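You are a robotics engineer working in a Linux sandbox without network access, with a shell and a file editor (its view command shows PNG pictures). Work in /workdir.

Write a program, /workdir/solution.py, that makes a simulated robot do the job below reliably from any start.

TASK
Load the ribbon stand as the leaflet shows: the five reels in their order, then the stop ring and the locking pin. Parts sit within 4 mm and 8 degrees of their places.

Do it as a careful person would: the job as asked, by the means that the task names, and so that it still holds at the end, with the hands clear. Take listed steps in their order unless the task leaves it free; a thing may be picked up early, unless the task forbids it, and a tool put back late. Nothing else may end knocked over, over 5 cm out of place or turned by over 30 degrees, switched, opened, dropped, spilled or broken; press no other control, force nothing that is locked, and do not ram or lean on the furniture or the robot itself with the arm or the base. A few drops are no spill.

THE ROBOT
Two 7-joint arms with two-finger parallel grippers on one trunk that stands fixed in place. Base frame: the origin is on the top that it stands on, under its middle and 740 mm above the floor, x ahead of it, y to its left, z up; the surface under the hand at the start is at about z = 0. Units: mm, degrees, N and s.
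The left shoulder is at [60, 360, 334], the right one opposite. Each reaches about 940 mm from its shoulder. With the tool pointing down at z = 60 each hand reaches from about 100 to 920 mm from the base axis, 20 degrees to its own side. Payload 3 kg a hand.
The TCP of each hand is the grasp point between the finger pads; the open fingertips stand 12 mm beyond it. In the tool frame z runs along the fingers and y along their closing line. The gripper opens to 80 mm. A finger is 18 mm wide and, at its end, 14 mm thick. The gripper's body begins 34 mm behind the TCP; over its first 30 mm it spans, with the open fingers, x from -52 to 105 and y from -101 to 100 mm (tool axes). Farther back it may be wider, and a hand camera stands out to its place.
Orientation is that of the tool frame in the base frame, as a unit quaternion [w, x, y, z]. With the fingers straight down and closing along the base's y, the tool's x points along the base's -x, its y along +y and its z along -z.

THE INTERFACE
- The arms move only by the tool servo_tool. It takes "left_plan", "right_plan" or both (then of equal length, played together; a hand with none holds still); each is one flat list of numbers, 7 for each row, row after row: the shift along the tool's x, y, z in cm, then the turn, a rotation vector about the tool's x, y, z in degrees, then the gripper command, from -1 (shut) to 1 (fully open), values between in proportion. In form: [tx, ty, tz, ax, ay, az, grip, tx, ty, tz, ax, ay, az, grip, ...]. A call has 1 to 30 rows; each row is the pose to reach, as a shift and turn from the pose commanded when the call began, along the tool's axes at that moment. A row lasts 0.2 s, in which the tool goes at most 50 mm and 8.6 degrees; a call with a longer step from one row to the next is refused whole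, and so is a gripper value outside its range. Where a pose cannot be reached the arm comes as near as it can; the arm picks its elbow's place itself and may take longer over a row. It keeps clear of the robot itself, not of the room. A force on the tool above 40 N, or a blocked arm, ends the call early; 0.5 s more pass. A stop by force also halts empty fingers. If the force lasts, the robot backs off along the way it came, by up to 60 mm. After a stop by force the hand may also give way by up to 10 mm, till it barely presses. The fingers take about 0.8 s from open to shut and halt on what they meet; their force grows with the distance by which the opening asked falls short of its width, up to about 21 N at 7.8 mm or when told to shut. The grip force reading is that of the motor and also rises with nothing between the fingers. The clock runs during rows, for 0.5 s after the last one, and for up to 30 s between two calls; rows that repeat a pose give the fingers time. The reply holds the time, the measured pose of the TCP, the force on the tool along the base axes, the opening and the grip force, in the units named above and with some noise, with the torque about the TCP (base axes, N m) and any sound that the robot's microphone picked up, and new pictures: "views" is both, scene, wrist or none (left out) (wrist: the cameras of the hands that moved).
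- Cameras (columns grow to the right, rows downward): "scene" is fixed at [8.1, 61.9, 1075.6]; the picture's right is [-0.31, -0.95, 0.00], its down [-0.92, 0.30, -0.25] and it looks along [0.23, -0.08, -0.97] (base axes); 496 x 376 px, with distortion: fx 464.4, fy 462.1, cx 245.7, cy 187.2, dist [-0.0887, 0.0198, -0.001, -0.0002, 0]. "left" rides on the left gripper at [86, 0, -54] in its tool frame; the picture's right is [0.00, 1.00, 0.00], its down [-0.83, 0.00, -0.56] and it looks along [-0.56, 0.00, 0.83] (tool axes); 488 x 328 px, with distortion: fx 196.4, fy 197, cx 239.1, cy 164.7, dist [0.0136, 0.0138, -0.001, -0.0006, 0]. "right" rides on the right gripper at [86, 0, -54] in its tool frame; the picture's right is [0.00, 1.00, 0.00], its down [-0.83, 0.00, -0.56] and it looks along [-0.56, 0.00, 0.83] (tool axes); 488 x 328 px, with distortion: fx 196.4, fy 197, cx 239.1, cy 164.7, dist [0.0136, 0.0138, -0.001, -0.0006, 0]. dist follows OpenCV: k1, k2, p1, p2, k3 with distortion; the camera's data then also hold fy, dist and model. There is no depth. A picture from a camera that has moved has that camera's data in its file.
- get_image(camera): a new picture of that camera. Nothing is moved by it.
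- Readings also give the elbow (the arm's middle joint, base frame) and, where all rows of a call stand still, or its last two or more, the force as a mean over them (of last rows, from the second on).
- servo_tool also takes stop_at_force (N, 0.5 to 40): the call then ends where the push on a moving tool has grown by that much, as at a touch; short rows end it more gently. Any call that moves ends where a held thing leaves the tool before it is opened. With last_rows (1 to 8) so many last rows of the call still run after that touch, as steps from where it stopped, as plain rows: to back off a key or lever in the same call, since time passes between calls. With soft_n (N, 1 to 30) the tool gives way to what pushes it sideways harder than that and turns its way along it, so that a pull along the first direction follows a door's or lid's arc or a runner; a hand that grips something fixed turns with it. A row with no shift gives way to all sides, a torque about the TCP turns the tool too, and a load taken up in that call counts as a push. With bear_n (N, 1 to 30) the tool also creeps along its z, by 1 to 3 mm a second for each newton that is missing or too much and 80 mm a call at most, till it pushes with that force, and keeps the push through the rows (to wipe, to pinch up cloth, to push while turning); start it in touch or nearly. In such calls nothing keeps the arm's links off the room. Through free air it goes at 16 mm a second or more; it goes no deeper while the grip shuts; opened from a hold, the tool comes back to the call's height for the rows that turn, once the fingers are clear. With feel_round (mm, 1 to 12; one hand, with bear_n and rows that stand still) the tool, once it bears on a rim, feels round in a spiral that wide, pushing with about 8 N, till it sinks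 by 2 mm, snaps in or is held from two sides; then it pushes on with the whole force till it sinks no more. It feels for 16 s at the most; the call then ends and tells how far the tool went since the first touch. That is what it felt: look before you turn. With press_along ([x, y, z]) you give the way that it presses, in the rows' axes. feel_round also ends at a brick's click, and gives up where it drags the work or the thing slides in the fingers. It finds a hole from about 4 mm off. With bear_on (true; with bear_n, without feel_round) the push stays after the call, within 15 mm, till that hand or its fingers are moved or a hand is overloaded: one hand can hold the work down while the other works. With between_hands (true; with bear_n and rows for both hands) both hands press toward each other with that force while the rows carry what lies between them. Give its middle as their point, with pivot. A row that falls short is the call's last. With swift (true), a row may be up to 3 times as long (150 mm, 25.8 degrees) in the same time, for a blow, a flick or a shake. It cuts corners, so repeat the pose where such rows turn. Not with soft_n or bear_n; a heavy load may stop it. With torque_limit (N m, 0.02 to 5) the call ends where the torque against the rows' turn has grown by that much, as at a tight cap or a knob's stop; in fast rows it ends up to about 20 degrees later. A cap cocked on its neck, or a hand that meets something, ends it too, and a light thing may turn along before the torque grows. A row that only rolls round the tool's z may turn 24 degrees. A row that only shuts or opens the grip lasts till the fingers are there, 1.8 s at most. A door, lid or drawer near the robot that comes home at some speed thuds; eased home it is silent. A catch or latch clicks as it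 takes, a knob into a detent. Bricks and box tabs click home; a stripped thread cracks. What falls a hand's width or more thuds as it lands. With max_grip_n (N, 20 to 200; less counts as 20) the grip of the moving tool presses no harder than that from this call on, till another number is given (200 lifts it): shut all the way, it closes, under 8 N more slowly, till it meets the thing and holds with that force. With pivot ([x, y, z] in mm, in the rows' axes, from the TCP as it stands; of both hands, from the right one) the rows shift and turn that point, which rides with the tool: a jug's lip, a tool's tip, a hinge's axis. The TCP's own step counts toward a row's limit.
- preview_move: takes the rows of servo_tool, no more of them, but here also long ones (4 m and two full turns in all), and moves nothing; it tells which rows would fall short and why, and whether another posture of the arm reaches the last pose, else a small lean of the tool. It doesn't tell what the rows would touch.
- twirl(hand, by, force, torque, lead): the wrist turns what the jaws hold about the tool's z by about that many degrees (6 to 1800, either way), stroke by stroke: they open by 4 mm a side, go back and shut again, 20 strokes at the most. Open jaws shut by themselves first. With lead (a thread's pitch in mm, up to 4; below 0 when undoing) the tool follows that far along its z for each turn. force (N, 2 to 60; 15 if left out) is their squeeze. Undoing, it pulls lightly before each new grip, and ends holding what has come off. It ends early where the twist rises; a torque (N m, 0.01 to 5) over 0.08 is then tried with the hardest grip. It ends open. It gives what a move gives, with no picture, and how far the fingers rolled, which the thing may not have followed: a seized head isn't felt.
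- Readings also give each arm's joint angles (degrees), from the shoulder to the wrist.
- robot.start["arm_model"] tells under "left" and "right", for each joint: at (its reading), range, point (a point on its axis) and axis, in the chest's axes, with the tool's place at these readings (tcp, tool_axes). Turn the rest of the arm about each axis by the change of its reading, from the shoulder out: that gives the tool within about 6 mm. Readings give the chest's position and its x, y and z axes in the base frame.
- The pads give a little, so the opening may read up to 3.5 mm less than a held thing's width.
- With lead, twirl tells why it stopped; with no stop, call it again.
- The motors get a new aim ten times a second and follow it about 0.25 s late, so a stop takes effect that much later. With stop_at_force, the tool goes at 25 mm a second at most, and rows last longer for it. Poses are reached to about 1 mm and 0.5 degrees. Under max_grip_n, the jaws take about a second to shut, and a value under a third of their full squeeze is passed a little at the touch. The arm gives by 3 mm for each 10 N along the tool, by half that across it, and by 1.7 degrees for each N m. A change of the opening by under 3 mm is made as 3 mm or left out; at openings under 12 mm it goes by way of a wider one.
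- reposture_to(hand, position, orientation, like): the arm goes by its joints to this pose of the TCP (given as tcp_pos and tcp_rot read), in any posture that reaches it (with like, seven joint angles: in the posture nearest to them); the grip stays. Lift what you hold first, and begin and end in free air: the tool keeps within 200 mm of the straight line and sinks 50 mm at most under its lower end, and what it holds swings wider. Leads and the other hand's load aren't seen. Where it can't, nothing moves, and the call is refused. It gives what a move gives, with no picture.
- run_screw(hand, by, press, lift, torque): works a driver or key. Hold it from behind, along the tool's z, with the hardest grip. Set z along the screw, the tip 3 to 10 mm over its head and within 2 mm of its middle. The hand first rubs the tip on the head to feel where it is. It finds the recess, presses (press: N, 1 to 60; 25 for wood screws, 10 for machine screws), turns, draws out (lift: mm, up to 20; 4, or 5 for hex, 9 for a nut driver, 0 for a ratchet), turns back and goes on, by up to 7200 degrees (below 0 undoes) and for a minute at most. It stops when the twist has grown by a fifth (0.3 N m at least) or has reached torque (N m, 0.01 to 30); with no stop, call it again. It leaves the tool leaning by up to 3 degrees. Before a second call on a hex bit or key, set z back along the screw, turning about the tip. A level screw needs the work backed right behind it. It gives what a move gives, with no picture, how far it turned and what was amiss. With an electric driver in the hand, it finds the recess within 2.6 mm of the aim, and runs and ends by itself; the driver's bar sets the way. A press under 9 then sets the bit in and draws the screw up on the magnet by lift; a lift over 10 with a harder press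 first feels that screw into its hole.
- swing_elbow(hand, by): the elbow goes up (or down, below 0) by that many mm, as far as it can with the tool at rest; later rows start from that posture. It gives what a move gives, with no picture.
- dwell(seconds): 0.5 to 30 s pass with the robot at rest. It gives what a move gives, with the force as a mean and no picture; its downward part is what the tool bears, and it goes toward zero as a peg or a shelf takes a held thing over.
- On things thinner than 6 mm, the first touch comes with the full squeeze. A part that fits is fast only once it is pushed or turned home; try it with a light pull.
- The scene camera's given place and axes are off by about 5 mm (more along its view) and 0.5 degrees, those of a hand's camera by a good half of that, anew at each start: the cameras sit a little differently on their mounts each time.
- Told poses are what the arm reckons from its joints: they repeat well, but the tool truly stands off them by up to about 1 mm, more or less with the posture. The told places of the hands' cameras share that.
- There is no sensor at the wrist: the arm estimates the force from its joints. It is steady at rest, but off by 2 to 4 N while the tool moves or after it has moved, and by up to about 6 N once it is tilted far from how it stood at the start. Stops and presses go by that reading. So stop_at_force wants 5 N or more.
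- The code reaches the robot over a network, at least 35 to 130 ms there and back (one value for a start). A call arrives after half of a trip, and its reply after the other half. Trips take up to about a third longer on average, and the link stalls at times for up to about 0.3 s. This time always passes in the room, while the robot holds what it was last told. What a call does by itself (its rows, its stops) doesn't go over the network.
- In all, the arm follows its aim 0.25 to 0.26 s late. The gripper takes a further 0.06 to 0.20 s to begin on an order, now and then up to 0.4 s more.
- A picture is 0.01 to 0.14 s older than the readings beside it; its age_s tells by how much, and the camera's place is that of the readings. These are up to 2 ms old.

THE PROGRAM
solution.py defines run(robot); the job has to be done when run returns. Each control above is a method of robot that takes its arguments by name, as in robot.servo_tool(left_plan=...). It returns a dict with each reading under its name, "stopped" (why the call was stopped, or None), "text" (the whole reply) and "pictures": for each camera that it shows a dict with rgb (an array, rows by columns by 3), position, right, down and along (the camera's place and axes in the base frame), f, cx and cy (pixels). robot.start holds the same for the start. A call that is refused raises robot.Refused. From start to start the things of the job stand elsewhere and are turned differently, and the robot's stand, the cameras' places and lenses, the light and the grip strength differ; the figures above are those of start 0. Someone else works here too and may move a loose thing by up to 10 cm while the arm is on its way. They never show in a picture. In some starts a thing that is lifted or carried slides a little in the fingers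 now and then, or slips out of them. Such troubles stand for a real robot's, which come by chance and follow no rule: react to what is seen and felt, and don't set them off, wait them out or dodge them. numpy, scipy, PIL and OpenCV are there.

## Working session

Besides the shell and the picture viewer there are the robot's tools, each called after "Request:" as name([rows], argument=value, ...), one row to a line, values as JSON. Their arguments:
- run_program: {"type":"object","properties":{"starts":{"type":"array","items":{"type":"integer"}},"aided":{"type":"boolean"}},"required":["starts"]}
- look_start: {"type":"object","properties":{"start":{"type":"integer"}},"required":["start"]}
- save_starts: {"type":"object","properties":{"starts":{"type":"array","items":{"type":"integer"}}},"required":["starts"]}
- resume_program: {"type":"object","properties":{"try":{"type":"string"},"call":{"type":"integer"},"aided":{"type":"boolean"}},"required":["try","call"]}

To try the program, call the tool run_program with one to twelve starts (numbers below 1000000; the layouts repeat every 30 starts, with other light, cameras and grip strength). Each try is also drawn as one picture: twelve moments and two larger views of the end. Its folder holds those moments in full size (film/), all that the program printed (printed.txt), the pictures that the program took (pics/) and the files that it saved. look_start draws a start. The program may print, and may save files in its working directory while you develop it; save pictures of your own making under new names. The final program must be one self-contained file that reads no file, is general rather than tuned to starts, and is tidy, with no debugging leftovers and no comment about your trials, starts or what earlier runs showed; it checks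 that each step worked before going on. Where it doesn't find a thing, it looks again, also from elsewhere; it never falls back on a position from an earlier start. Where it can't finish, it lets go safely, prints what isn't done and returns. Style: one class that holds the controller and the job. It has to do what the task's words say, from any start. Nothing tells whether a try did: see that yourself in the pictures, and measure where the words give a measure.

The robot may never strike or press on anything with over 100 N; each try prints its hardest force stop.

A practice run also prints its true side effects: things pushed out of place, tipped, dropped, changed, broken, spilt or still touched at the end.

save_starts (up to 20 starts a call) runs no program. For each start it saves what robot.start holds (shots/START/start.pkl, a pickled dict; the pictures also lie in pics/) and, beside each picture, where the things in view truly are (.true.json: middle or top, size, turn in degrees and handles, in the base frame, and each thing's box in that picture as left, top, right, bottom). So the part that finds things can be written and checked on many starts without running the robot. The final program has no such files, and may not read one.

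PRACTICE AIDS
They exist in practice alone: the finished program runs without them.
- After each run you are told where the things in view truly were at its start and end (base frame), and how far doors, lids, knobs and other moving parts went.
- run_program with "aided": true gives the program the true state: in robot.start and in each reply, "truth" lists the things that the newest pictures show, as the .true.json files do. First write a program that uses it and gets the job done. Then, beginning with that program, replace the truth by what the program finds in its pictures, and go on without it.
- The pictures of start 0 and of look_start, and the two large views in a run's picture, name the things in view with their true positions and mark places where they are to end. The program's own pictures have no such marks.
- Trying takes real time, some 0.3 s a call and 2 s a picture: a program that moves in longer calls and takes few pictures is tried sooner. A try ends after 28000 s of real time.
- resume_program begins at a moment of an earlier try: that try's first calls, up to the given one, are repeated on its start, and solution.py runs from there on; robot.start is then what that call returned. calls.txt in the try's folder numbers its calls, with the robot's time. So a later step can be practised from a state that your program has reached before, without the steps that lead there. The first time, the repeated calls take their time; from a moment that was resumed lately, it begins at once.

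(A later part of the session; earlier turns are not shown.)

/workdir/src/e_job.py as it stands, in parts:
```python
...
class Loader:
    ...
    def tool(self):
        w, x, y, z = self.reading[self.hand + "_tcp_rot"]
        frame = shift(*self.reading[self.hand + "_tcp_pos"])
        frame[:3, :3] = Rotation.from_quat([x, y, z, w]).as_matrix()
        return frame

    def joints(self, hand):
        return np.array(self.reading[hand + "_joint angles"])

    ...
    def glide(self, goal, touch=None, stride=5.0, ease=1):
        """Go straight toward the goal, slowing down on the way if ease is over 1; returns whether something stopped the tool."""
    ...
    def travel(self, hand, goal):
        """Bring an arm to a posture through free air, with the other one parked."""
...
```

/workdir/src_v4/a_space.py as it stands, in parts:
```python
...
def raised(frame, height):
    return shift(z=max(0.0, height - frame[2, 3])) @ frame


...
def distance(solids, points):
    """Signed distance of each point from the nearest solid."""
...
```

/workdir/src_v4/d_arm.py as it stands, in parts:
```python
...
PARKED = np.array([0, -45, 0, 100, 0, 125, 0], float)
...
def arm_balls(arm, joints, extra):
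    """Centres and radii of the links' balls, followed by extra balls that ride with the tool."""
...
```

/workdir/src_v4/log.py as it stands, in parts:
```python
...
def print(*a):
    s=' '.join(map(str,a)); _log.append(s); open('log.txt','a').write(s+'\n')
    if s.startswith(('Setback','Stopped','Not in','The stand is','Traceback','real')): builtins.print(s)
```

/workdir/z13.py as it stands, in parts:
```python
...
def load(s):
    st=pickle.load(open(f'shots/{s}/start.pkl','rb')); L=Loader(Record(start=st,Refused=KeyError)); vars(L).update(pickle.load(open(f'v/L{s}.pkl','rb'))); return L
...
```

Request:
run_program(starts=[310,311,312,313,314,315,316,317,318,319])

```text
start 310: the program ran to its end; ended at 498 s after 287 calls; force stops 0; side effects: none; picture: runs/080_start310/film.png
truly, at the start (base frame, mm): ribbon stand middle [231.0, -93.0, 59.0], turned 146.0 degrees; red ribbon reel middle [439.0, -374.0, 39.0], turned -177.0 degrees; gold ribbon reel middle [312.0, 105.0, 39.0], turned -177.0 degrees; green ribbon reel middle [349.0, -289.0, 39.0], turned -177.0 degrees; pink ribbon reel middle [398.0, 199.0, 39.0], turned -177.0 degrees; blue ribbon reel middle [269.0, -383.0, 39.0], turned -177.0 degrees; stop ring middle [227.0, 101.0, 30.0], turned -177.0 degrees; locking pin middle [310.0, 370.0, 10.0], turned 86.0 degrees; stand leaflet middle [615.0, -80.0, 133.0], turned -90.0 degrees; parts board middle [315.0, 155.0, 8.0], turned -87.0 degrees; parts board middle [352.0, -334.0, 8.0], turned -87.0 degrees
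truly, at the end (base frame, mm): ribbon stand middle [231.0, -93.0, 59.0], turned 146.0 degrees; red ribbon reel middle [283.0, -127.0, 95.0], turned -124.0 degrees; gold ribbon reel middle [264.0, -115.0, 95.0], turned -124.0 degrees; green ribbon reel middle [244.0, -102.0, 95.0], turned -124.0 degrees; pink ribbon reel middle [225.0, -89.0, 95.0], turned -124.0 degrees; blue ribbon reel middle [206.0, -76.0, 96.0], turned -124.0 degrees; stop ring middle [188.0, -64.0, 95.0], turned -124.0 degrees; locking pin middle [178.0, -57.0, 114.0], turned 2.0 degrees
Setback: the locking pin has moved.
Setback: there is no room for the fingers round the locking pin.
The stand is loaded.

start 311: the program ran to its end; ended at 456 s after 262 calls; force stops 0; side effects: none; picture: runs/080_start311/film.png
truly, at the start (base frame, mm): ribbon stand middle [284.0, -74.0, 59.0], turned 15.0 degrees; red ribbon reel middle [430.0, -357.0, 39.0], turned 180.0 degrees; gold ribbon reel middle [317.0, 117.0, 39.0], turned 175.0 degrees; green ribbon reel middle [345.0, -267.0, 39.0], turned 180.0 degrees; pink ribbon reel middle [414.0, 200.0, 39.0], turned 175.0 degrees; blue ribbon reel middle [260.0, -357.0, 39.0], turned 180.0 degrees; stop ring middle [232.0, 124.0, 30.0], turned 175.0 degrees; locking pin middle [269.0, 211.0, 28.0], turned -95.0 degrees; stand leaflet middle [603.0, -83.0, 133.0], turned -90.0 degrees; parts board middle [326.0, 167.0, 8.0], turned -95.0 degrees
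truly, at the end (base frame, mm): ribbon stand middle [284.0, -74.0, 59.0], turned 15.0 degrees; red ribbon reel middle [224.0, -90.0, 95.0], turned 104.0 degrees; gold ribbon reel middle [246.0, -84.0, 95.0], turned -75.0 degrees; green ribbon reel middle [269.0, -78.0, 95.0], turned 105.0 degrees; pink ribbon reel middle [291.0, -72.0, 95.0], turned 105.0 degrees; blue ribbon reel middle [313.0, -67.0, 95.0], turned 105.0 degrees; stop ring middle [332.0, -62.0, 95.0], turned -75.0 degrees; locking pin middle [347.0, -58.0, 114.0], turned -165.0 degrees
The stand is loaded.

start 312: the program ran to its end; ended at 697 s after 358 calls; force stops 0; side effects: none; picture: runs/080_start312/film.png
truly, at the start (base frame, mm): ribbon stand middle [360.0, -45.0, 59.0], turned 156.0 degrees; red ribbon reel middle [431.0, -327.0, 39.0], turned -175.0 degrees; gold ribbon reel middle [337.0, 178.0, 39.0], turned -168.0 degrees; green ribbon reel middle [339.0, -245.0, 39.0], turned -175.0 degrees; pink ribbon reel middle [406.0, 285.0, 39.0], turned -168.0 degrees; blue ribbon reel middle [262.0, -342.0, 39.0], turned -175.0 degrees; stop ring middle [254.0, 160.0, 30.0], turned -168.0 degrees; locking pin middle [264.0, 254.0, 28.0], turned -78.0 degrees; stand leaflet middle [608.0, -22.0, 133.0], turned -91.0 degrees; parts board middle [331.0, 228.0, 8.0], turned -78.0 degrees
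truly, at the end (base frame, mm): ribbon stand middle [360.0, -45.0, 59.0], turned 157.0 degrees; red ribbon reel middle [417.0, -69.0, 95.0], turned -113.0 degrees; gold ribbon reel middle [396.0, -60.0, 95.0], turned 67.0 degrees; green ribbon reel middle [374.0, -51.0, 95.0], turned -113.0 degrees; pink ribbon reel middle [353.0, -42.0, 95.0], turned 67.0 degrees; blue ribbon reel middle [332.0, -33.0, 95.0], turned -113.0 degrees; stop ring middle [315.0, -26.0, 95.0], turned 67.0 degrees; locking pin middle [301.0, -20.0, 114.0], turned 114.0 degrees
Setback: the blue reel has slid in the fingers.
Setback: the blue reel slipped out of the fingers.
Setback: the blue reel has moved.
The stand is loaded.

start 313: the program ran to its end; ended at 640 s after 336 calls; force stops 0; side effects: none; picture: runs/080_start313/film.png
truly, at the start (base frame, mm): ribbon stand middle [316.0, -68.0, 59.0], turned -18.0 degrees; red ribbon reel middle [389.0, -375.0, 39.0], turned 179.0 degrees; gold ribbon reel middle [315.0, 176.0, 39.0], turned -90.0 degrees; green ribbon reel middle [306.0, -283.0, 39.0], turned 179.0 degrees; pink ribbon reel middle [225.0, 266.0, 39.0], turned -90.0 degrees; blue ribbon reel middle [219.0, -371.0, 39.0], turned 179.0 degrees; stop ring middle [314.0, 91.0, 30.0], turned -90.0 degrees; locking pin middle [423.0, 202.0, 10.0], turned 80.0 degrees; stand leaflet middle [565.0, -80.0, 133.0], turned -90.0 degrees
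truly, at the end (base frame, mm): ribbon stand middle [316.0, -68.0, 59.0], turned -18.0 degrees; red ribbon reel middle [257.0, -49.0, 95.0], turned -108.0 degrees; gold ribbon reel middle [279.0, -56.0, 95.0], turned 72.0 degrees; green ribbon reel middle [300.0, -63.0, 95.0], turned -108.0 degrees; pink ribbon reel middle [322.0, -70.0, 95.0], turned 72.0 degrees; blue ribbon reel middle [344.0, -77.0, 95.0], turned -108.0 degrees; stop ring middle [362.0, -83.0, 95.0], turned 72.0 degrees; locking pin middle [377.0, -87.0, 114.0], turned -151.0 degrees
Setback: the locking pin has moved.
Setback: there is no room for the fingers round the locking pin.
The stand is loaded.

start 314: the program ran to its end; ended at 1265 s after 594 calls; force stops 0; side effects: none; picture: runs/080_start314/film.png
truly, at the start (base frame, mm): ribbon stand middle [369.0, -45.0, 59.0], turned -175.0 degrees; red ribbon reel middle [438.0, -379.0, 39.0], turned -177.0 degrees; gold ribbon reel middle [335.0, 110.0, 39.0], turned 180.0 degrees; green ribbon reel middle [348.0, -294.0, 39.0], turned -177.0 degrees; pink ribbon reel middle [425.0, 200.0, 39.0], turned 180.0 degrees; blue ribbon reel middle [268.0, -389.0, 39.0], turned -177.0 degrees; stop ring middle [250.0, 110.0, 30.0], turned 180.0 degrees; locking pin middle [261.0, 406.0, 10.0], turned 1.0 degrees; stand leaflet middle [616.0, -103.0, 133.0], turned -91.0 degrees; parts board middle [340.0, 160.0, 8.0], turned -90.0 degrees; parts board middle [350.0, -339.0, 8.0], turned -87.0 degrees
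truly, at the end (base frame, mm): ribbon stand middle [369.0, -44.0, 59.0], turned -175.0 degrees; red ribbon reel middle [430.0, -39.0, 95.0], turned -85.0 degrees; gold ribbon reel middle [407.0, -41.0, 95.0], turned -85.0 degrees; green ribbon reel middle [385.0, -43.0, 95.0], turned -85.0 degrees; pink ribbon reel middle [362.0, -45.0, 95.0], turned -85.0 degrees; blue ribbon reel middle [339.0, -47.0, 95.0], turned -85.0 degrees; stop ring middle [320.0, -48.0, 95.0], turned -85.0 degrees; locking pin middle [305.0, -50.0, 114.0], turned -9.0 degrees
Setback: the gold reel slipped out of the fingers.
Setback: the green reel slipped out of the fingers.
Setback: the green reel slipped out of the fingers.
Setback: the green reel slipped out of the fingers.
Setback: the green reel slipped out of the fingers.
Setback: the blue reel slipped out of the fingers.
The stand is loaded.

start 315: the program ran to its end; ended at 490 s after 283 calls; force stops 0; side effects: none; picture: runs/080_start315/film.png
truly, at the start (base frame, mm): ribbon stand middle [277.0, -45.0, 59.0], turned 145.0 degrees; red ribbon reel middle [428.0, -347.0, 39.0], turned 172.0 degrees; gold ribbon reel middle [309.0, 148.0, 39.0], turned 173.0 degrees; green ribbon reel middle [356.0, -246.0, 39.0], turned 172.0 degrees; pink ribbon reel middle [409.0, 225.0, 39.0], turned 173.0 degrees; blue ribbon reel middle [259.0, -324.0, 39.0], turned 172.0 degrees; stop ring middle [224.0, 158.0, 30.0], turned 173.0 degrees; locking pin middle [266.0, 244.0, 28.0], turned -97.0 degrees; stand leaflet middle [615.0, -30.0, 133.0], turned -90.0 degrees; parts board middle [320.0, 197.0, 8.0], turned -97.0 degrees
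truly, at the end (base frame, mm): ribbon stand middle [277.0, -45.0, 59.0], turned 145.0 degrees; red ribbon reel middle [328.0, -81.0, 95.0], turned 55.0 degrees; gold ribbon reel middle [309.0, -68.0, 95.0], turned 55.0 degrees; green ribbon reel middle [290.0, -54.0, 95.0], turned -127.0 degrees; pink ribbon reel middle [272.0, -41.0, 95.0], turned 56.0 degrees; blue ribbon reel middle [253.0, -28.0, 95.0], turned -125.0 degrees; stop ring middle [237.0, -17.0, 95.0], turned 57.0 degrees; locking pin middle [225.0, -7.0, 114.0], turned -73.0 degrees
Setback: the gold reel did not go onto the rod.
The stand is loaded.

start 316: the program ran to its end; ended at 501 s after 292 calls; force stops 0; side effects: none; picture: runs/080_start316/film.png
truly, at the start (base frame, mm): ribbon stand middle [280.0, -78.0, 59.0], turned -145.0 degrees; red ribbon reel middle [431.0, -393.0, 39.0], turned 175.0 degrees; gold ribbon reel middle [317.0, 117.0, 39.0], turned 176.0 degrees; green ribbon reel middle [354.0, -296.0, 39.0], turned 175.0 degrees; pink ribbon reel middle [413.0, 201.0, 39.0], turned 176.0 degrees; blue ribbon reel middle [261.0, -378.0, 39.0], turned 175.0 degrees; stop ring middle [233.0, 123.0, 30.0], turned 176.0 degrees; locking pin middle [506.0, 331.0, 10.0], turned -51.0 degrees; stand leaflet middle [613.0, -83.0, 133.0], turned -91.0 degrees; parts board middle [326.0, 167.0, 8.0], turned -94.0 degrees
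truly, at the end (base frame, mm): ribbon stand middle [280.0, -80.0, 59.0], turned -144.0 degrees; red ribbon reel middle [330.0, -44.0, 95.0], turned -54.0 degrees; gold ribbon reel middle [312.0, -57.0, 95.0], turned -54.0 degrees; green ribbon reel middle [293.0, -71.0, 95.0], turned -54.0 degrees; pink ribbon reel middle [274.0, -84.0, 95.0], turned -54.0 degrees; blue ribbon reel middle [255.0, -97.0, 96.0], turned -54.0 degrees; stop ring middle [240.0, -108.0, 95.0], turned -54.0 degrees; locking pin middle [228.0, -117.0, 114.0], turned -1.0 degrees
The stand is loaded.

start 317: the program ran to its end; ended at 956 s after 466 calls; force stops 0; side effects: none; picture: runs/080_start317/film.png
truly, at the start (base frame, mm): ribbon stand middle [351.0, 8.0, 59.0], turned 25.0 degrees; red ribbon reel middle [441.0, -260.0, 39.0], turned -176.0 degrees; gold ribbon reel middle [314.0, 206.0, 39.0], turned 179.0 degrees; green ribbon reel middle [351.0, -175.0, 39.0], turned -176.0 degrees; pink ribbon reel middle [405.0, 294.0, 39.0], turned 179.0 degrees; blue ribbon reel middle [272.0, -271.0, 39.0], turned -176.0 degrees; stop ring middle [229.0, 207.0, 30.0], turned 179.0 degrees; locking pin middle [480.0, 147.0, 8.0], turned -65.0 degrees; stand leaflet middle [615.0, 20.0, 133.0], turned -90.0 degrees; parts board middle [320.0, 256.0, 8.0], turned -91.0 degrees
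truly, at the end (base frame, mm): ribbon stand middle [351.0, 8.0, 59.0], turned 25.0 degrees; red ribbon reel middle [295.0, -18.0, 95.0], turned 115.0 degrees; gold ribbon reel middle [316.0, -8.0, 95.0], turned -65.0 degrees; green ribbon reel middle [337.0, 1.0, 95.0], turned -65.0 degrees; pink ribbon reel middle [358.0, 11.0, 95.0], turned -65.0 degrees; blue ribbon reel middle [379.0, 21.0, 95.0], turned 115.0 degrees; stop ring middle [396.0, 29.0, 95.0], turned 115.0 degrees; locking pin middle [409.0, 35.0, 114.0], turned -27.0 degrees
Setback: the green reel slipped out of the fingers.
Setback: the green reel slipped out of the fingers.
Setback: the blue reel slipped out of the fingers.
Setback: the locking pin has moved.
The stand is loaded.

start 318: the program ran to its end; ended at 467 s after 270 calls; force stops 0; side effects: none; picture: runs/080_start318/film.png
truly, at the start (base frame, mm): ribbon stand middle [365.0, -119.0, 59.0], turned -96.0 degrees; red ribbon reel middle [430.0, -404.0, 39.0], turned -171.0 degrees; gold ribbon reel middle [337.0, 58.0, 39.0], turned -180.0 degrees; green ribbon reel middle [331.0, -329.0, 39.0], turned -171.0 degrees; pink ribbon reel middle [426.0, 149.0, 39.0], turned -180.0 degrees; blue ribbon reel middle [262.0, -432.0, 39.0], turned -171.0 degrees; stop ring middle [252.0, 57.0, 30.0], turned -180.0 degrees; locking pin middle [271.0, 330.0, 10.0], turned 93.0 degrees; stand leaflet middle [611.0, -133.0, 133.0], turned -91.0 degrees; parts board middle [339.0, -374.0, 8.0], turned -81.0 degrees; parts board middle [342.0, 108.0, 8.0], turned -90.0 degrees
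truly, at the end (base frame, mm): ribbon stand middle [365.0, -119.0, 59.0], turned -96.0 degrees; red ribbon reel middle [372.0, -58.0, 95.0], turned 174.0 degrees; gold ribbon reel middle [370.0, -81.0, 95.0], turned -6.0 degrees; green ribbon reel middle [367.0, -104.0, 95.0], turned 174.0 degrees; pink ribbon reel middle [365.0, -126.0, 95.0], turned -6.0 degrees; blue ribbon reel middle [362.0, -149.0, 95.0], turned 174.0 degrees; stop ring middle [360.0, -168.0, 95.0], turned -107.0 degrees; locking pin middle [358.0, -183.0, 114.0], turned 53.0 degrees
The stand is loaded.

start 319: the program ran to its end; ended at 4 s after 2 calls; force stops 0; side effects: none; picture: runs/080_start319/film.png
truly, at the start (base frame, mm): ribbon stand middle [257.0, -136.0, 59.0], turned 152.0 degrees; red ribbon reel middle [435.0, -420.0, 39.0], turned 176.0 degrees; gold ribbon reel middle [331.0, 53.0, 39.0], turned -171.0 degrees; green ribbon reel middle [357.0, -324.0, 39.0], turned 176.0 degrees; pink ribbon reel middle [406.0, 156.0, 39.0], turned -171.0 degrees; blue ribbon reel middle [266.0, -407.0, 39.0], turned 176.0 degrees; stop ring middle [247.0, 40.0, 30.0], turned -171.0 degrees; locking pin middle [481.0, 103.0, 10.0], turned 170.0 degrees; stand leaflet middle [615.0, -130.0, 133.0], turned -90.0 degrees; parts board middle [329.0, 103.0, 8.0], turned -81.0 degrees; parts board middle [354.0, -369.0, 8.0], turned -94.0 degrees
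truly, at the end (base frame, mm): ribbon stand middle [257.0, -136.0, 59.0], turned 152.0 degrees; red ribbon reel middle [435.0, -420.0, 39.0], turned 176.0 degrees; gold ribbon reel middle [331.0, 53.0, 39.0], turned -171.0 degrees; green ribbon reel middle [357.0, -324.0, 39.0], turned 176.0 degrees; pink ribbon reel middle [406.0, 156.0, 39.0], turned -171.0 degrees; blue ribbon reel middle [266.0, -407.0, 39.0], turned 176.0 degrees; stop ring middle [247.0, 40.0, 30.0], turned -171.0 degrees; locking pin middle [481.0, 103.0, 10.0], turned 170.0 degrees; stand leaflet middle [615.0, -130.0, 133.0], turned -90.0 degrees; parts board middle [354.0, -369.0, 8.0], turned -94.0 degrees
Stopped: the hand met something on its way.
Not in place: red reel, gold reel, green reel, pink reel, blue reel, stop ring, locking pin.
```

```bash
cd /workdir && ls runs/080_start319 runs/080_start319/* | head -40; cat runs/080_start319/calls.txt; cat runs/080_start319/printed.txt; sed -n 800,960p solution.py
```

```text
runs/080_start319/calls.txt
runs/080_start319/film.png
runs/080_start319/printed.txt
runs/080_start319/solution.py

runs/080_start319:
calls.txt
film
film.png
pics
printed.txt
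solution.py

runs/080_start319/film:
00_0s.png
01_0s.png
02_0s.png
03_0s.png
04_0s.png
05_0s.png
06_4s.png
07_4s.png
08_4s.png
09_4s.png
10_4s.png
11_4s.png

runs/080_start319/pics:
000_left.json
000_left.png
000_right.json
000_right.png
000_scene.json
000_scene.png
1 2.1 s servo_tool
2 4.3 s reposture_to
Stopped: the hand met something on its way.
Not in place: red reel, gold reel, green reel, pink reel, blue reel, stop ring, locking pin.
        far = centres[..., 6:, :]
        gaps = np.minimum(distance(solids, far), distance(MAST, far) - MAST_GAP) - radii[6:]
        return np.stack([between.min(-1), gaps.min(-1)], -1)

    def posture_for(self, hand, poses):
        """The easiest clear posture from which the tool can be led through the poses: (cost, joints)."""
        arm = self.arms[hand]
        tracks = postures_along(arm, poses)
        if len(tracks):
            between, gaps = self.clearance(hand, tracks, BULK * [1, 1, 1, 0.5], self.room()).min(1).T
            now = self.joints(hand) if hand == self.hand else PARKED
            costs = strain(arm, tracks) + np.abs(tracks[:, 0] - now).max(1) / 400
            costs += np.maximum(0, 15 - gaps) / 10 + np.maximum(0, 10 - between) / 4 + 8 * (between < 0)
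            costs += (self.setbacks / 3 if hand == self.hand else 0.3) + self.chance.uniform(0, self.setbacks / 2)
            for bump in self.bumps:
                costs += 2 * np.exp(-np.sum((step_between(bump, np.array(poses)) / np.repeat([35, 15], 3)) ** 2, 1).min())
            costs[(gaps < 0) | (between < -ARM_GAP / 2)] = np.inf
            if costs.min() < np.inf:
                return costs.min(), tracks[costs.argmin(), 0]
        return np.inf, None

    def route(self, goal):
        """Postures that lead to the goal when the joints turn evenly from one to the next."""
        arm, start = self.arms[self.hand], self.joints(self.hand)
        balls, solids = self.riding(), self.room()
        ends = np.array([start, goal])
        spare = self.clearance(self.hand, ends, balls, solids) - 1
        lowest = min(HOVER, *tool_at(arm, ends)[:, 2, 3]) - 15

        def clear(first, last):
            line = np.linspace(first, last, int(np.abs(last - first).max() / 4) + 2)
            margins = np.minimum([0, gap], (spare + np.abs(line[:, None] - ends).max(2)[..., None] / 3).min(1))
            return tool_at(arm, line)[:, 2, 3].min() > lowest and np.all(self.clearance(self.hand, line, balls, solids) > margins)

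        for gap in SWING_GAPS:
            way = find_way(start, goal, clear, arm.limits, self.chance)
            if way:
                return way
        raise RuntimeError("there is no clear way for the arm")

    def swing(self, joints, splits=2):
        """Turn the working arm's joints to a posture; a refused move is tried again in halves."""
        tool = tool_at(self.arms[self.hand], joints)
        x, y, z, w = Rotation.from_matrix(tool[:3, :3]).as_quat()
        try:
            if self.command(self.robot.reposture_to, hand=self.hand, position=tool[:3, 3].tolist(),
                            orientation=[w, x, y, z], like=joints.tolist()):
                raise RuntimeError("the arm met something on its way")
        except self.robot.Refused:
            if not splits:
                raise
            for half in ((self.joints(self.hand) + joints) / 2, joints):
                self.swing(half, splits - 1)

    def travel(self, hand, goal):
        """Bring an arm to a posture through free air, with the other one parked."""
        if self.hand not in (hand, None):
            self.travel(self.hand, PARKED)
        self.hand = hand
        for target in self.route(goal):
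            start = self.joints(hand)
            count = int(np.ceil(np.max((np.abs(target - start) - 1) / [50, 50, 50, 50, 70, 70, 330])))
            for joints in np.linspace(start, target, count + 1)[1:]:
                self.swing(joints)

    # ------------------------------------------------------------ choosing grips

    def seat(self, part):
        """A part's place on the stand, with x along the way that it goes in."""
        if part is self.pin:
            return self.stand.pose @ shift(CROSS_HOLE, 0, ROD_HEIGHT + ROD_RADIUS + PIN_SHOULDER + 0.5) @ turn("y", 90)
        before = sum(other.width for other in itertools.takewhile(lambda other: other is not part, self.parts))
        return self.stand.pose @ shift(POST_FACE + before + part.width / 2, 0, ROD_HEIGHT) @ turn("z", 180)

    def depth(self, part):
        """How far a part travels from its first touch of the rod to its place."""
        if part is self.pin:
            return PIN_TIP - PIN_SHOULDER
        return ROD_TIP - (inv(self.stand.pose) @ self.seat(part))[0, 3] + part.width / 2

    def shortfall(self, part, pose):
        """How far a part at this pose still has to go to its place."""
        return -(inv(self.seat(part)) @ pose)[0, 3]

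    @staticmethod
    def swept(poses, balls, solids):
        """The least gap between the solids and balls that ride through the poses."""
        frames = [poses[0][None]]
        for start, end in zip(poses, poses[1:]):
            step = step_between(start, end)
            frames.append(start @ nudge(np.linspace(step, 0 * step, int(norm(step[:3]) / 15) + 1, endpoint=False)))
        return (distance(solids, carry(np.concatenate(frames), balls[:, :3])) - balls[:, 3]).min()

    @staticmethod
    def approach(tool):
        near = tool @ shift(z=-55 if tool[2, 2] < -0.55 else -90)
        return [raised(near, max(HOVER, near[2, 3] + 30)), near, tool]

    def grips(self, part):
        """Ways to hold a part so that it can go onto the stand; the upright ones cost least."""
        pin = part is self.pin
        pitches = (90, 75, 60, 50, 45, 40, 35, 30) if pin else (0, 12, 25, 35, 45)
        ways = (0,) if pin else (0, 180)
        grips = []
        for face, side, pitch, roll in itertools.product(ways, ways, pitches, range(0, 360, 12)):
            frame = levelled(part.pose @ turn("z", face)) @ turn("x", roll)
            grip = shift(-3 * pin) @ turn("y", -pitch) @ DOWN @ turn("z", side)
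            lean = np.degrees(np.arccos(np.clip(-(frame @ grip)[2, 2], -1, 1)))
            aslant = np.degrees(np.arcsin(min(1, abs(frame[2, 1]))))
            if lean < 53:
                cost = (lean / 30) ** 2 + (abs(90 * pin - pitch) / 30) ** 2 + aslant / 12 + side / 120
                grips.append(Record(cost=cost, key=(pitch, side), frame=frame, tool=frame @ grip, span=2 * part.radius))
        return grips

    def make_room(self, part, tool, span, margin=2.0):
        """The opening, and the tool raised a little if need be, with which the fingers fit round a part."""
        solids, most = self.room(part), (9.5 if part is self.pin else 12.5) - margin / 2
        for slack in (16, 10, 6):
            balls = hand_balls(span + slack)
            rise = max(0, margin + 0.1 - np.min(carry(tool, balls[:, :3])[:, 2] - balls[:, 3]))     # off the table
            while rise < most:
                higher = shift(z=rise) @ tool
                lack = margin - self.swept(self.approach(higher), balls, solids)
                if lack < 0:
                    return span + slack, higher
                rise += (int(2 * lack) + 1) / 2
        return None, None

    def plan_pick(self, part, grips, sequel, later):
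        """The best hand and grip.

        sequel(hand, grip, held) is the cost of what is then done with the part; later keeps it for each kind of grip.
        """
        best = Record(cost=np.inf)
        for grip in sorted(grips, key=lambda grip: grip.cost):
            if grip.cost + max(1, min(later.get(grip.key, [0]))) >= best.cost:
                continue
            opening, tool = self.make_room(part, grip.tool, grip.span)
            if tool is None:
                continue
            held = inv(tool) @ grip.frame
            if self.swept([LIFT @ pose for pose in self.approach(tool)], part_balls(part, held), self.room(part)) < -1:
                continue
            if grip.key not in later:
                later[grip.key] = [sequel(hand, grip, held) for hand in HANDS]
            for hand, cost in zip(HANDS, np.add(later[grip.key], grip.cost + (grip.span + 16 - opening) / 8)):
                if 1.15 * cost < best.cost:
                    extra, joints = self.posture_for(hand, self.approach(tool) + [raised(tool, HOVER)])
                    if cost + extra < best.cost:
                        best = Record(cost=cost + extra, hand=hand, joints=joints, grip=grip, opening=opening)
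        return best

    def tool_for(self, part, grip, short):
        """The tool's pose when a part, with the tool at grip in its frame, is that far short of its place."""
        return self.seat(part) @ shift(-short) @ grip

    def plan_way_in(self, hands, part, grips, opening, start, end):
        """The best hand and grip, given as (cost, tool in the part's frame), to lead a part along its way in."""
        best = Record(cost=np.inf)
        solids, balls = self.room(part), hand_balls(opening)
        for cost, grip in sorted(grips, key=lambda pair: pair[0]):
```

View /workdir/runs/080_start319/film.png

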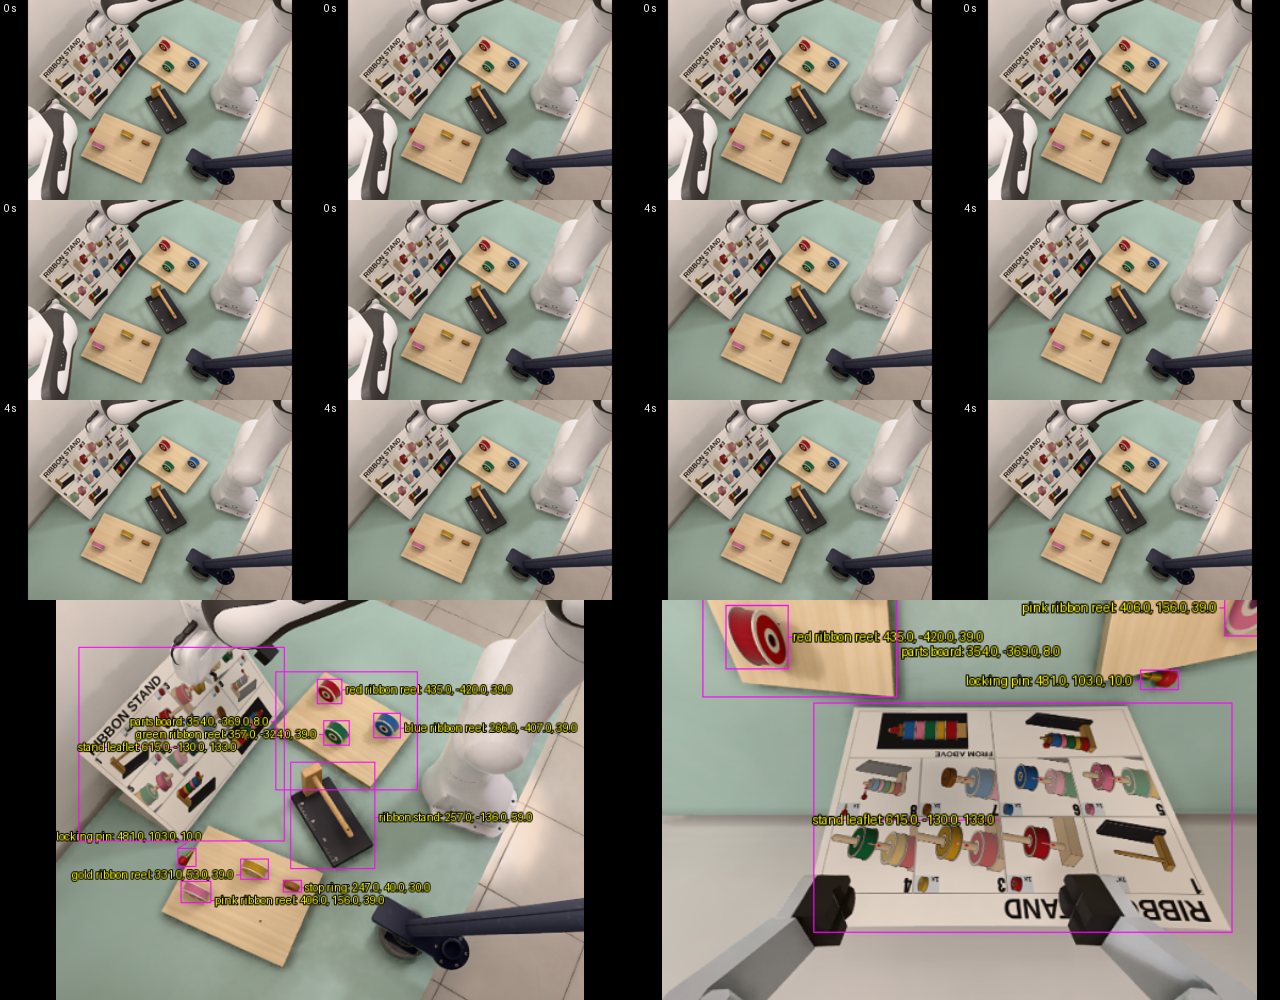

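```bash
cd /workdir && sed -n '/def run_job\|def work\|def begin\|def load_stand/,$p' solution.py | tail -n 130; grep -n "touch=" solution.py
```

```text
    def work(self):
        self.park_both()
        for _ in range(120):
            if all(part.home for part in self.parts):
                return
            try:
                self.advance()
            except self.troubles as trouble:
                self.setbacks += 1
                print(f"Setback: {trouble}.")
                if self.setbacks > 12:
                    return

    def clear_away(self):
        """Put down whatever is still held, and take the hand away."""
        self.withdraw()
        if self.load:
            self.set_down([])
        self.travel(self.hand, PARKED)

    def run(self):
        for stage in (self.work, self.clear_away):
            try:
                stage()
            except self.troubles as trouble:
                print(f"Stopped: {trouble}.")
        missing = [part.name for part in self.parts if not part.home]
        print("Not in place: " + ", ".join(missing) + "." if missing else "The stand is loaded.")


def run(robot):
    Loader(robot).run()
746:    def glide(self, goal, touch=None, stride=5.0, ease=1):
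755:    def move(self, goal, touch=None):
1363:        self.move(LIFT @ self.tool(), touch=15)
1387:        self.move(shift(z=45) @ plan.tool, touch=TOUCH + 2)
```

```bash
cd /workdir && tail -n 75 solution.py; head -3 runs/07*_start289/calls.txt; cat runs/080_start319/pics/000_left.json | head -40
```

```text
        elif plan.cost < np.inf:
            self.pick(part, plan)
        else:
            self.stale = True
            raise RuntimeError(f"no grip can bring the {part.name} to the stand")

    def mount(self, part):
        """Put the load on the stand; if that can't be done as it is held, put it down to be taken anew."""
        plan = self.plan_mount(self.hand, part, self.load.frame)
        by_the_tips = norm(self.load.frame[:3, 3]) > 14
        if plan.cost == np.inf or by_the_tips or self.setbacks > self.load.setbacks + 3:
            self.set_down(self.good_spots(part))
        elif part is self.pin:
            self.insert_pin(plan)
        else:
            self.hang(part, plan)

    # ------------------------------------------------------------ the job

    def advance(self):
        """Take the next step with the first part that is not in its place."""
        part = next(part for part in self.parts if not part.home)
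        self.withdraw()
        if self.stale:
            self.survey()
        elif self.load:
            self.mount(part)
        elif part.pose is None:
            self.stale = True
            raise RuntimeError(f"the {part.name} was not found")
        elif part.on_rod:
            self.push_home(part)
        else:
            self.fetch(part)
        if part.home:
            self.setbacks, self.bumps = 0, []

    def park_both(self):
        for self.hand in HANDS:
            self.move(raised(self.tool(), 400))
        for self.hand in HANDS:
            self.travel(self.hand, PARKED)

    def work(self):
        self.park_both()
        for _ in range(120):
            if all(part.home for part in self.parts):
                return
            try:
                self.advance()
            except self.troubles as trouble:
                self.setbacks += 1
                print(f"Setback: {trouble}.")
                if self.setbacks > 12:
                    return

    def clear_away(self):
        """Put down whatever is still held, and take the hand away."""
        self.withdraw()
        if self.load:
            self.set_down([])
        self.travel(self.hand, PARKED)

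    def run(self):
        for stage in (self.work, self.clear_away):
            try:
                stage()
            except self.troubles as trouble:
                print(f"Stopped: {trouble}.")
        missing = [part.name for part in self.parts if not part.home]
        print("Not in place: " + ", ".join(missing) + "." if missing else "The stand is loaded.")


def run(robot):
    Loader(robot).run()
1 1.4 s servo_tool
2 2.6 s servo_tool
3 4.8 s reposture_to
{"position": [379.1, 230.3, 345.0], "right": [0.0021, 1.0, 0.0012], "down": [0.8259, -0.0025, 0.5638], "along": [0.5638, -0.0002, -0.8259], "f": 196.4, "cx": 239.1, "cy": 164.7, "fy": 197.0, "dist": [0.0136, 0.0138, -0.001, -0.0006, 0], "model": "radial", "age_s": 0.026}
```

```bash
cd /workdir && cp solution.py final_v5.py && cp -r src src_v5 && cat > solution.py <<'E'
def run(robot):
    print(robot.start["stopped"]); print(robot.start["text"])
E
python3 - <<'E'
import json
for h in ("left","right"): print(json.load(open(f"/workdir/runs/080_start319/pics/000_{h}.json")))
E
```

```text
{'position': [379.1, 230.3, 345.0], 'right': [0.0021, 1.0, 0.0012], 'down': [0.8259, -0.0025, 0.5638], 'along': [0.5638, -0.0002, -0.8259], 'f': 196.4, 'cx': 239.1, 'cy': 164.7, 'fy': 197.0, 'dist': [0.0136, 0.0138, -0.001, -0.0006, 0], 'model': 'radial', 'age_s': 0.026}
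{'position': [420.9, -186.1, 404.1], 'right': [-0.0019, 1.0, 0.0005], 'down': [0.8253, 0.0012, 0.5647], 'along': [0.5647, 0.0014, -0.8253], 'f': 196.4, 'cx': 239.1, 'cy': 164.7, 'fy': 197.0, 'dist': [0.0136, 0.0138, -0.001, -0.0006, 0], 'model': 'radial', 'age_s': 0.04}
```

Request:
resume_program(try="080_start319", call=1)

```text
start 319: the program ran to its end; ended at 2 s after 0 calls; force stops 0; side effects: none; picture: runs/081_start319/film.png
truly, at the start (base frame, mm): ribbon stand middle [257.0, -136.0, 59.0], turned 152.0 degrees; red ribbon reel middle [435.0, -420.0, 39.0], turned 176.0 degrees; gold ribbon reel middle [331.0, 53.0, 39.0], turned -171.0 degrees; green ribbon reel middle [357.0, -324.0, 39.0], turned 176.0 degrees; pink ribbon reel middle [406.0, 156.0, 39.0], turned -171.0 degrees; blue ribbon reel middle [266.0, -407.0, 39.0], turned 176.0 degrees; stop ring middle [247.0, 40.0, 30.0], turned -171.0 degrees; locking pin middle [481.0, 103.0, 10.0], turned 170.0 degrees; stand leaflet middle [615.0, -130.0, 133.0], turned -90.0 degrees; parts board middle [329.0, 103.0, 8.0], turned -81.0 degrees; parts board middle [354.0, -369.0, 8.0], turned -94.0 degrees
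truly, at the end (base frame, mm): ribbon stand middle [257.0, -136.0, 59.0], turned 152.0 degrees; red ribbon reel middle [435.0, -420.0, 39.0], turned 176.0 degrees; gold ribbon reel middle [331.0, 53.0, 39.0], turned -171.0 degrees; green ribbon reel middle [357.0, -324.0, 39.0], turned 176.0 degrees; pink ribbon reel middle [406.0, 156.0, 39.0], turned -171.0 degrees; blue ribbon reel middle [266.0, -407.0, 39.0], turned 176.0 degrees; stop ring middle [247.0, 40.0, 30.0], turned -171.0 degrees; locking pin middle [481.0, 103.0, 10.0], turned 170.0 degrees; stand leaflet middle [615.0, -130.0, 133.0], turned -90.0 degrees; parts board middle [329.0, 103.0, 8.0], turned -81.0 degrees; parts board middle [354.0, -369.0, 8.0], turned -94.0 degrees
stopped in row 4 (left hand): the arm was blocked (forearm on something outside); the commanded pose is now the measured one
time: 2.1
left_tcp_pos: [464.2, 228.1, 343.3]
left_tcp_rot: [0.001, 0.003, 1.0, 0.003]
left_ft_force: [-0.4, 1.0, 0.0]
left_moment: [-0.01, -0.11, 0.21]
left_gripper_width: 80.0
left_finger_force: 0.1
left_joint angles: [50.1, -25.0, -29.4, 139.4, -13.8, 63.5, 29.0]
left_elbow: [47.0, 439.1, 650.8]
right_tcp_pos: [508.0, -185.9, 349.8]
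right_tcp_rot: [0.001, -0.001, 1.0, 0.0]
right_ft_force: [-0.4, 0.4, -0.1]
right_moment: [-0.03, 0.03, 0.05]
right_gripper_width: 80.0
right_finger_force: 0.1
right_joint angles: [15.0, -12.3, 5.9, 129.7, 1.4, 62.5, 20.0]
right_elbow: [70.0, -348.0, 660.0]
left joints allow a turn about the tool's z of: [270.0, -100.0]
the left forearm leant on something, up to 35 N
chest position: [0.2, -0.2, 334.0]
chest axes: [[1.0, 0.0, 0.0], [0.0, 1.0, 0.0], [0.0, 0.0, 1.0]]
hardest press of base, trunk or arm so far: 32 N
stops so far: 1
stopped in row 4 (left hand): the arm was blocked (forearm on something outside); the commanded pose is now the measured one
```

```bash
cd /workdir && cp final_v5.py solution.py && grep -n "^MAST\|^PARKED\|^HOVER\|^ARM_GAP\|^SWING\|^BULK" -A2 solution.py | head -40; sed -n '/^def arm_balls/,/^def /p' solution.py; sed -n '/^class Loader/,/self.chance/p' solution.py; ls shots | head -50 | tr '\n' ' '
```

```text
524:PARKED = np.array([0, -45, 0, 100, 0, 125, 0], float)
525:MAST = [box((-110, -30, 0), (82, 30, 110))] + placed(UPRIGHT, [drum(0, 45, 54)])
526:MAST += placed(shift(z=100) @ turn("y", -12), [box((-30, -18, 0), (12, 18, 1000))])
527:BULK = np.array([(0, y, -72, 38) for y in range(-68, 69, 34)]       # balls round the gripper's body,
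528-                + [(-42, 0, -55, 17), (-40, 0, -80, 20)]            # the box on its back,
529-                + [(88, 0, -63, 26), (55, 0, -78, 26)]              # its camera,
--
666:HOVER = 175.0                           # height of the tool on its way, clear of the loaded stand
667-RESTS = [np.eye(4), turn("y", 90)]      # a part rests with its axis level or upright
668-LIFT = shift(z=18)                      # how a part is first raised, before the hand draws back with it
--
672:ARM_GAP, MAST_GAP = 70, 15              # room that an arm leaves to the other arm and to the camera's mast
673:SWING_GAPS = (28, 12)                   # room that it leaves to all things while it swings; the first if it can
674-
675-# How far a fit may shift a thing along its x, y and z, and turn it about them.
def arm_balls(arm, joints, extra):
    """Centres and radii of the links' balls, followed by extra balls that ride with the tool."""
    frames = link_frames(arm, joints)
    links = frames[..., arm.links, :, :]
    centres = (links[..., :3, :3] @ arm.centres[..., None])[..., 0] + links[..., :3, 3]
    riding = carry(frames[..., 6, :, :] @ arm.tool, extra[:, :3])
    return np.concatenate([centres, riding], -2), np.r_[arm.radii, extra[:, 3]]


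def strain(arm, track):
class Loader:
    def __init__(self, robot):
        self.robot = robot
        self.reading = robot.start
        self.troubles = (RuntimeError, ValueError, robot.Refused)
        chest = shift(*robot.start["chest position"])
        chest[:3, :3] = np.transpose(robot.start["chest axes"])
        self.arms = {hand: make_arm(robot.start["arm_model"][hand], chest) for hand in HANDS}
        self.cameras = {}
        for self.hand in HANDS:
            told = inv(self.tool()) @ told_eye(robot.start["pictures"][self.hand])
            self.cameras[self.hand] = Record(told=told, place=told, gains=np.ones(3, np.float32))
        self.chance = np.random.default_rng(0)
0 1 10 11 12 13 14 15 16 17 18 19 2 20 21 22 23 230 231 232 233 234 235 236 237 238 239 24 240 241 242 243 244 245 246 247 248 249 25 250 251 252 253 254 255 256 257 258 259 26 
```

Request:
save_starts(starts=[319,289])

```text
shots/319: start.pkl, pics/000_scene.true.json, pics/000_right.true.json, pics/000_left.true.json
shots/289: start.pkl, pics/000_scene.true.json, pics/000_right.true.json, pics/000_left.true.json
```

```bash
cd /workdir && cat > /tmp/s319.py <<'E'
import pickle, sys, glob, numpy as np
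sys.path.insert(0,'/workdir')
import solution as S
class R:
    Refused=KeyError
def load(n):
    r=R(); r.start=pickle.load(open(f'/workdir/shots/{n}/start.pkl','rb')); return S.Loader(r)
for n in (319,289):
    L=load(n)
    for h in S.HANDS:
        print(n,h,L.reading[h+'_tcp_pos'],L.joints(h),L.reading[h+'_elbow'])
L=load(319)
for q in (L.joints('left'), np.array([50.1, -25.0, -29.4, 139.4, -13.8, 63.5, 29.0])):
    c,r=S.arm_balls(L.arms['left'],q,S.BULK)
    print(np.c_[c,r,S.distance(S.MAST,c)-r].round(0)[:22])
rows=[]
for d in glob.glob('/workdir/shots/*/start.pkl'):
    n=int(d.split('/')[-2]); s=pickle.load(open(d,'rb'))
    rows.append([n,*s['left_tcp_pos'],*s['left_joint angles'][:3],*s['right_tcp_pos'],*s['right_joint angles'][:3]])
rows=np.array(sorted(rows)); np.set_printoptions(linewidth=200,suppress=True)
print(rows.min(0).round(0)); print(rows.max(0).round(0)); print(rows[np.argsort(rows[:,2])][:8].round(0))
E
python3 /tmp/s319.py
```

```text
319 left [465.5, 230.0, 290.4] [ 55.2 -22.4 -36.4 144.3 -16.1  55.2  30.2] [66.0, 436.8, 651.1]
319 right [508.0, -185.9, 349.9] [ 15.  -12.3   5.9 129.7   1.4  62.5  20. ] [70.0, -348.0, 660.0]
289 left [553.0, 259.0, 315.6] [  6.1  -6.5   5.3 128.7   0.8  57.7  11.1] [104.0, 348.0, 656.9]
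289 right [476.2, -195.6, 336.0] [ 10.9 -17.7  10.1 136.9   3.4  60.5  18.8] [38.9, -349.0, 659.9]
[[ 60. 360. 224.  50. 299.]
 [ 60. 360. 114.  50. 268.]
 [  9. 324. 334.  68. 242.]
 [111. 395. 334.  68. 336.]
 [ 29. 404. 465.  72. 325.]
 [  5. 439. 568.  72. 359.]
 [ 48. 386. 664.  70. 328.]
 [ 67. 436. 652.  70. 381.]
 [ 86. 486. 639.  70. 433.]
 [127. 427. 709.  72. 402.]
 [184. 394. 663.  72. 400.]
 [239. 374. 623.  70. 415.]
 [311. 384. 583.  58. 479.]
 [376. 373. 540.  56. 515.]
 [429. 342. 497.  62. 525.]
 [389. 274. 497.  64. 455.]
 [465. 230. 435.  58. 483.]
 [465. 230. 490.  58. 508.]
 [465. 230. 530.  58. 515.]
 [465. 162. 362.  38. 439.]
 [465. 196. 362.  38. 450.]
 [465. 230. 362.  38. 463.]]
[[ 60. 360. 224.  50. 299.]
 [ 60. 360. 114.  50. 268.]
 [ 13. 320. 334.  68. 238.]
 [108. 400. 334.  68. 339.]
 [ 22. 406. 463.  72. 325.]
 [ -8. 442. 563.  72. 359.]
 [ 26. 389. 662.  70. 323.]
 [ 47. 438. 651.  70. 376.]
 [ 68. 488. 639.  70. 429.]
 [ 99. 431. 716.  72. 393.]
 [161. 396. 680.  72. 391.]
 [221. 375. 649.  70. 408.]
 [298. 383. 618.  58. 474.]
 [368. 371. 584.  56. 514.]
 [426. 338. 551.  62. 530.]
 [388. 270. 550.  64. 461.]
 [465. 227. 488.  58. 506.]
 [465. 227. 543.  58. 516.]
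 [465. 227. 583.  58. 524.]
 [464. 160. 415.  38. 468.]
 [464. 194. 415.  38. 478.]
 [465. 228. 415.  38. 490.]]
[   0.  404.  152.  259.  -24.  -38.  -36.  470. -329.  260.  -11.  -20.  -18.]
[319. 641. 526. 370.  55.  13.  35. 681.  37. 369.  54.  30.  38.]
[[ 268.  539.  152.  269.   18.   -0.    5.  549. -329.  335.   -1.  -10.    4.]
 [   3.  494.  170.  346.   17.  -13.    7.  568. -216.  353.   11.   -4.    4.]
 [  27.  563.  177.  265.   16.    2.    4.  516. -171.  325.   16.   -9.    6.]
 [  28.  498.  182.  312.   14.  -12.    8.  600. -311.  261.    3.    4.    2.]
 [ 243.  502.  184.  271.  -14.  -10.   35.  630. -210.  318.   10.    8.    5.]
 [ 297.  542.  190.  262.   14.   -1.    5.  470. -247.  290.   -8.  -20.   22.]
 [  19.  558.  191.  351.   14.   -4.    5.  561. -211.  346.   11.   -5.    6.]
 [ 259.  641.  199.  268.   12.   13.    4.  615. -272.  284.    4.    5.    5.]]
```

View /workdir/runs/081_start319/film.png

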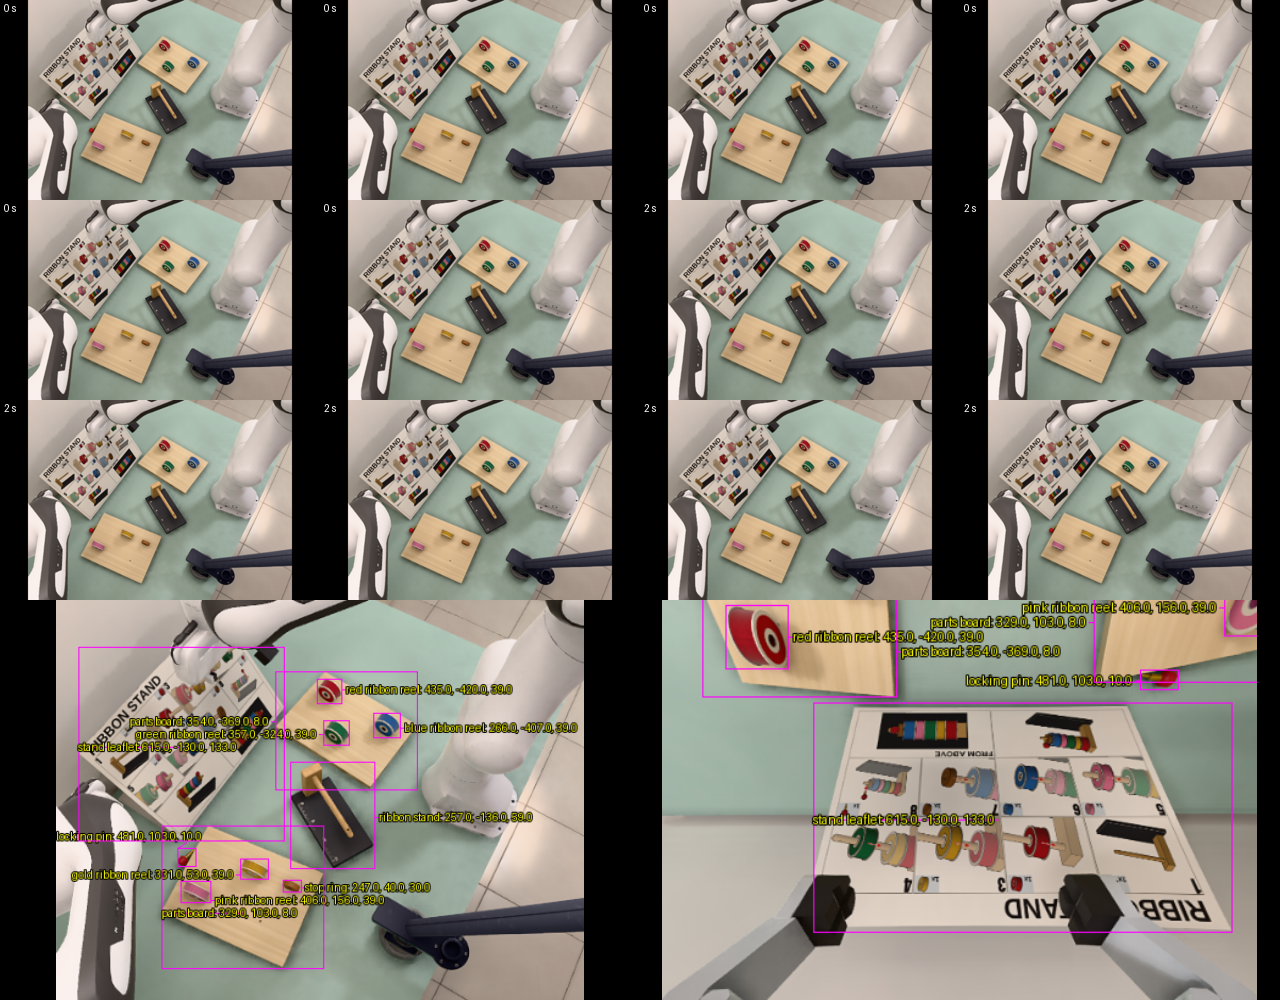

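```bash
cd /workdir && python3 - <<'E'
s=open('final_v5.py').read()
s=s.replace("def run(robot):\n    Loader(robot).run()\n",'''def run(robot):
    L=Loader(robot); L.hand="left"
    def show(tag):
        t=L.reading["text"].splitlines()
        print(tag, L.reading["stopped"], L.reading["left_tcp_pos"], L.joints("left"), L.reading["left_elbow"], [x for x in t if "leant" in x or "hardest" in x])
    for z in range(300,401,10):
        stopped=L.glide(raised(L.tool(), z)); show(z)
        if stopped:
            robot.get_image(camera="scene")
            break
    L.travel("left", PARKED); show("parked")
''')
open('solution.py','w').write(s)
E
```

```text
(no output)
```

Request:
resume_program(try="080_start319", call=0)

```text
refused: call: 1 to 2 in that try
```

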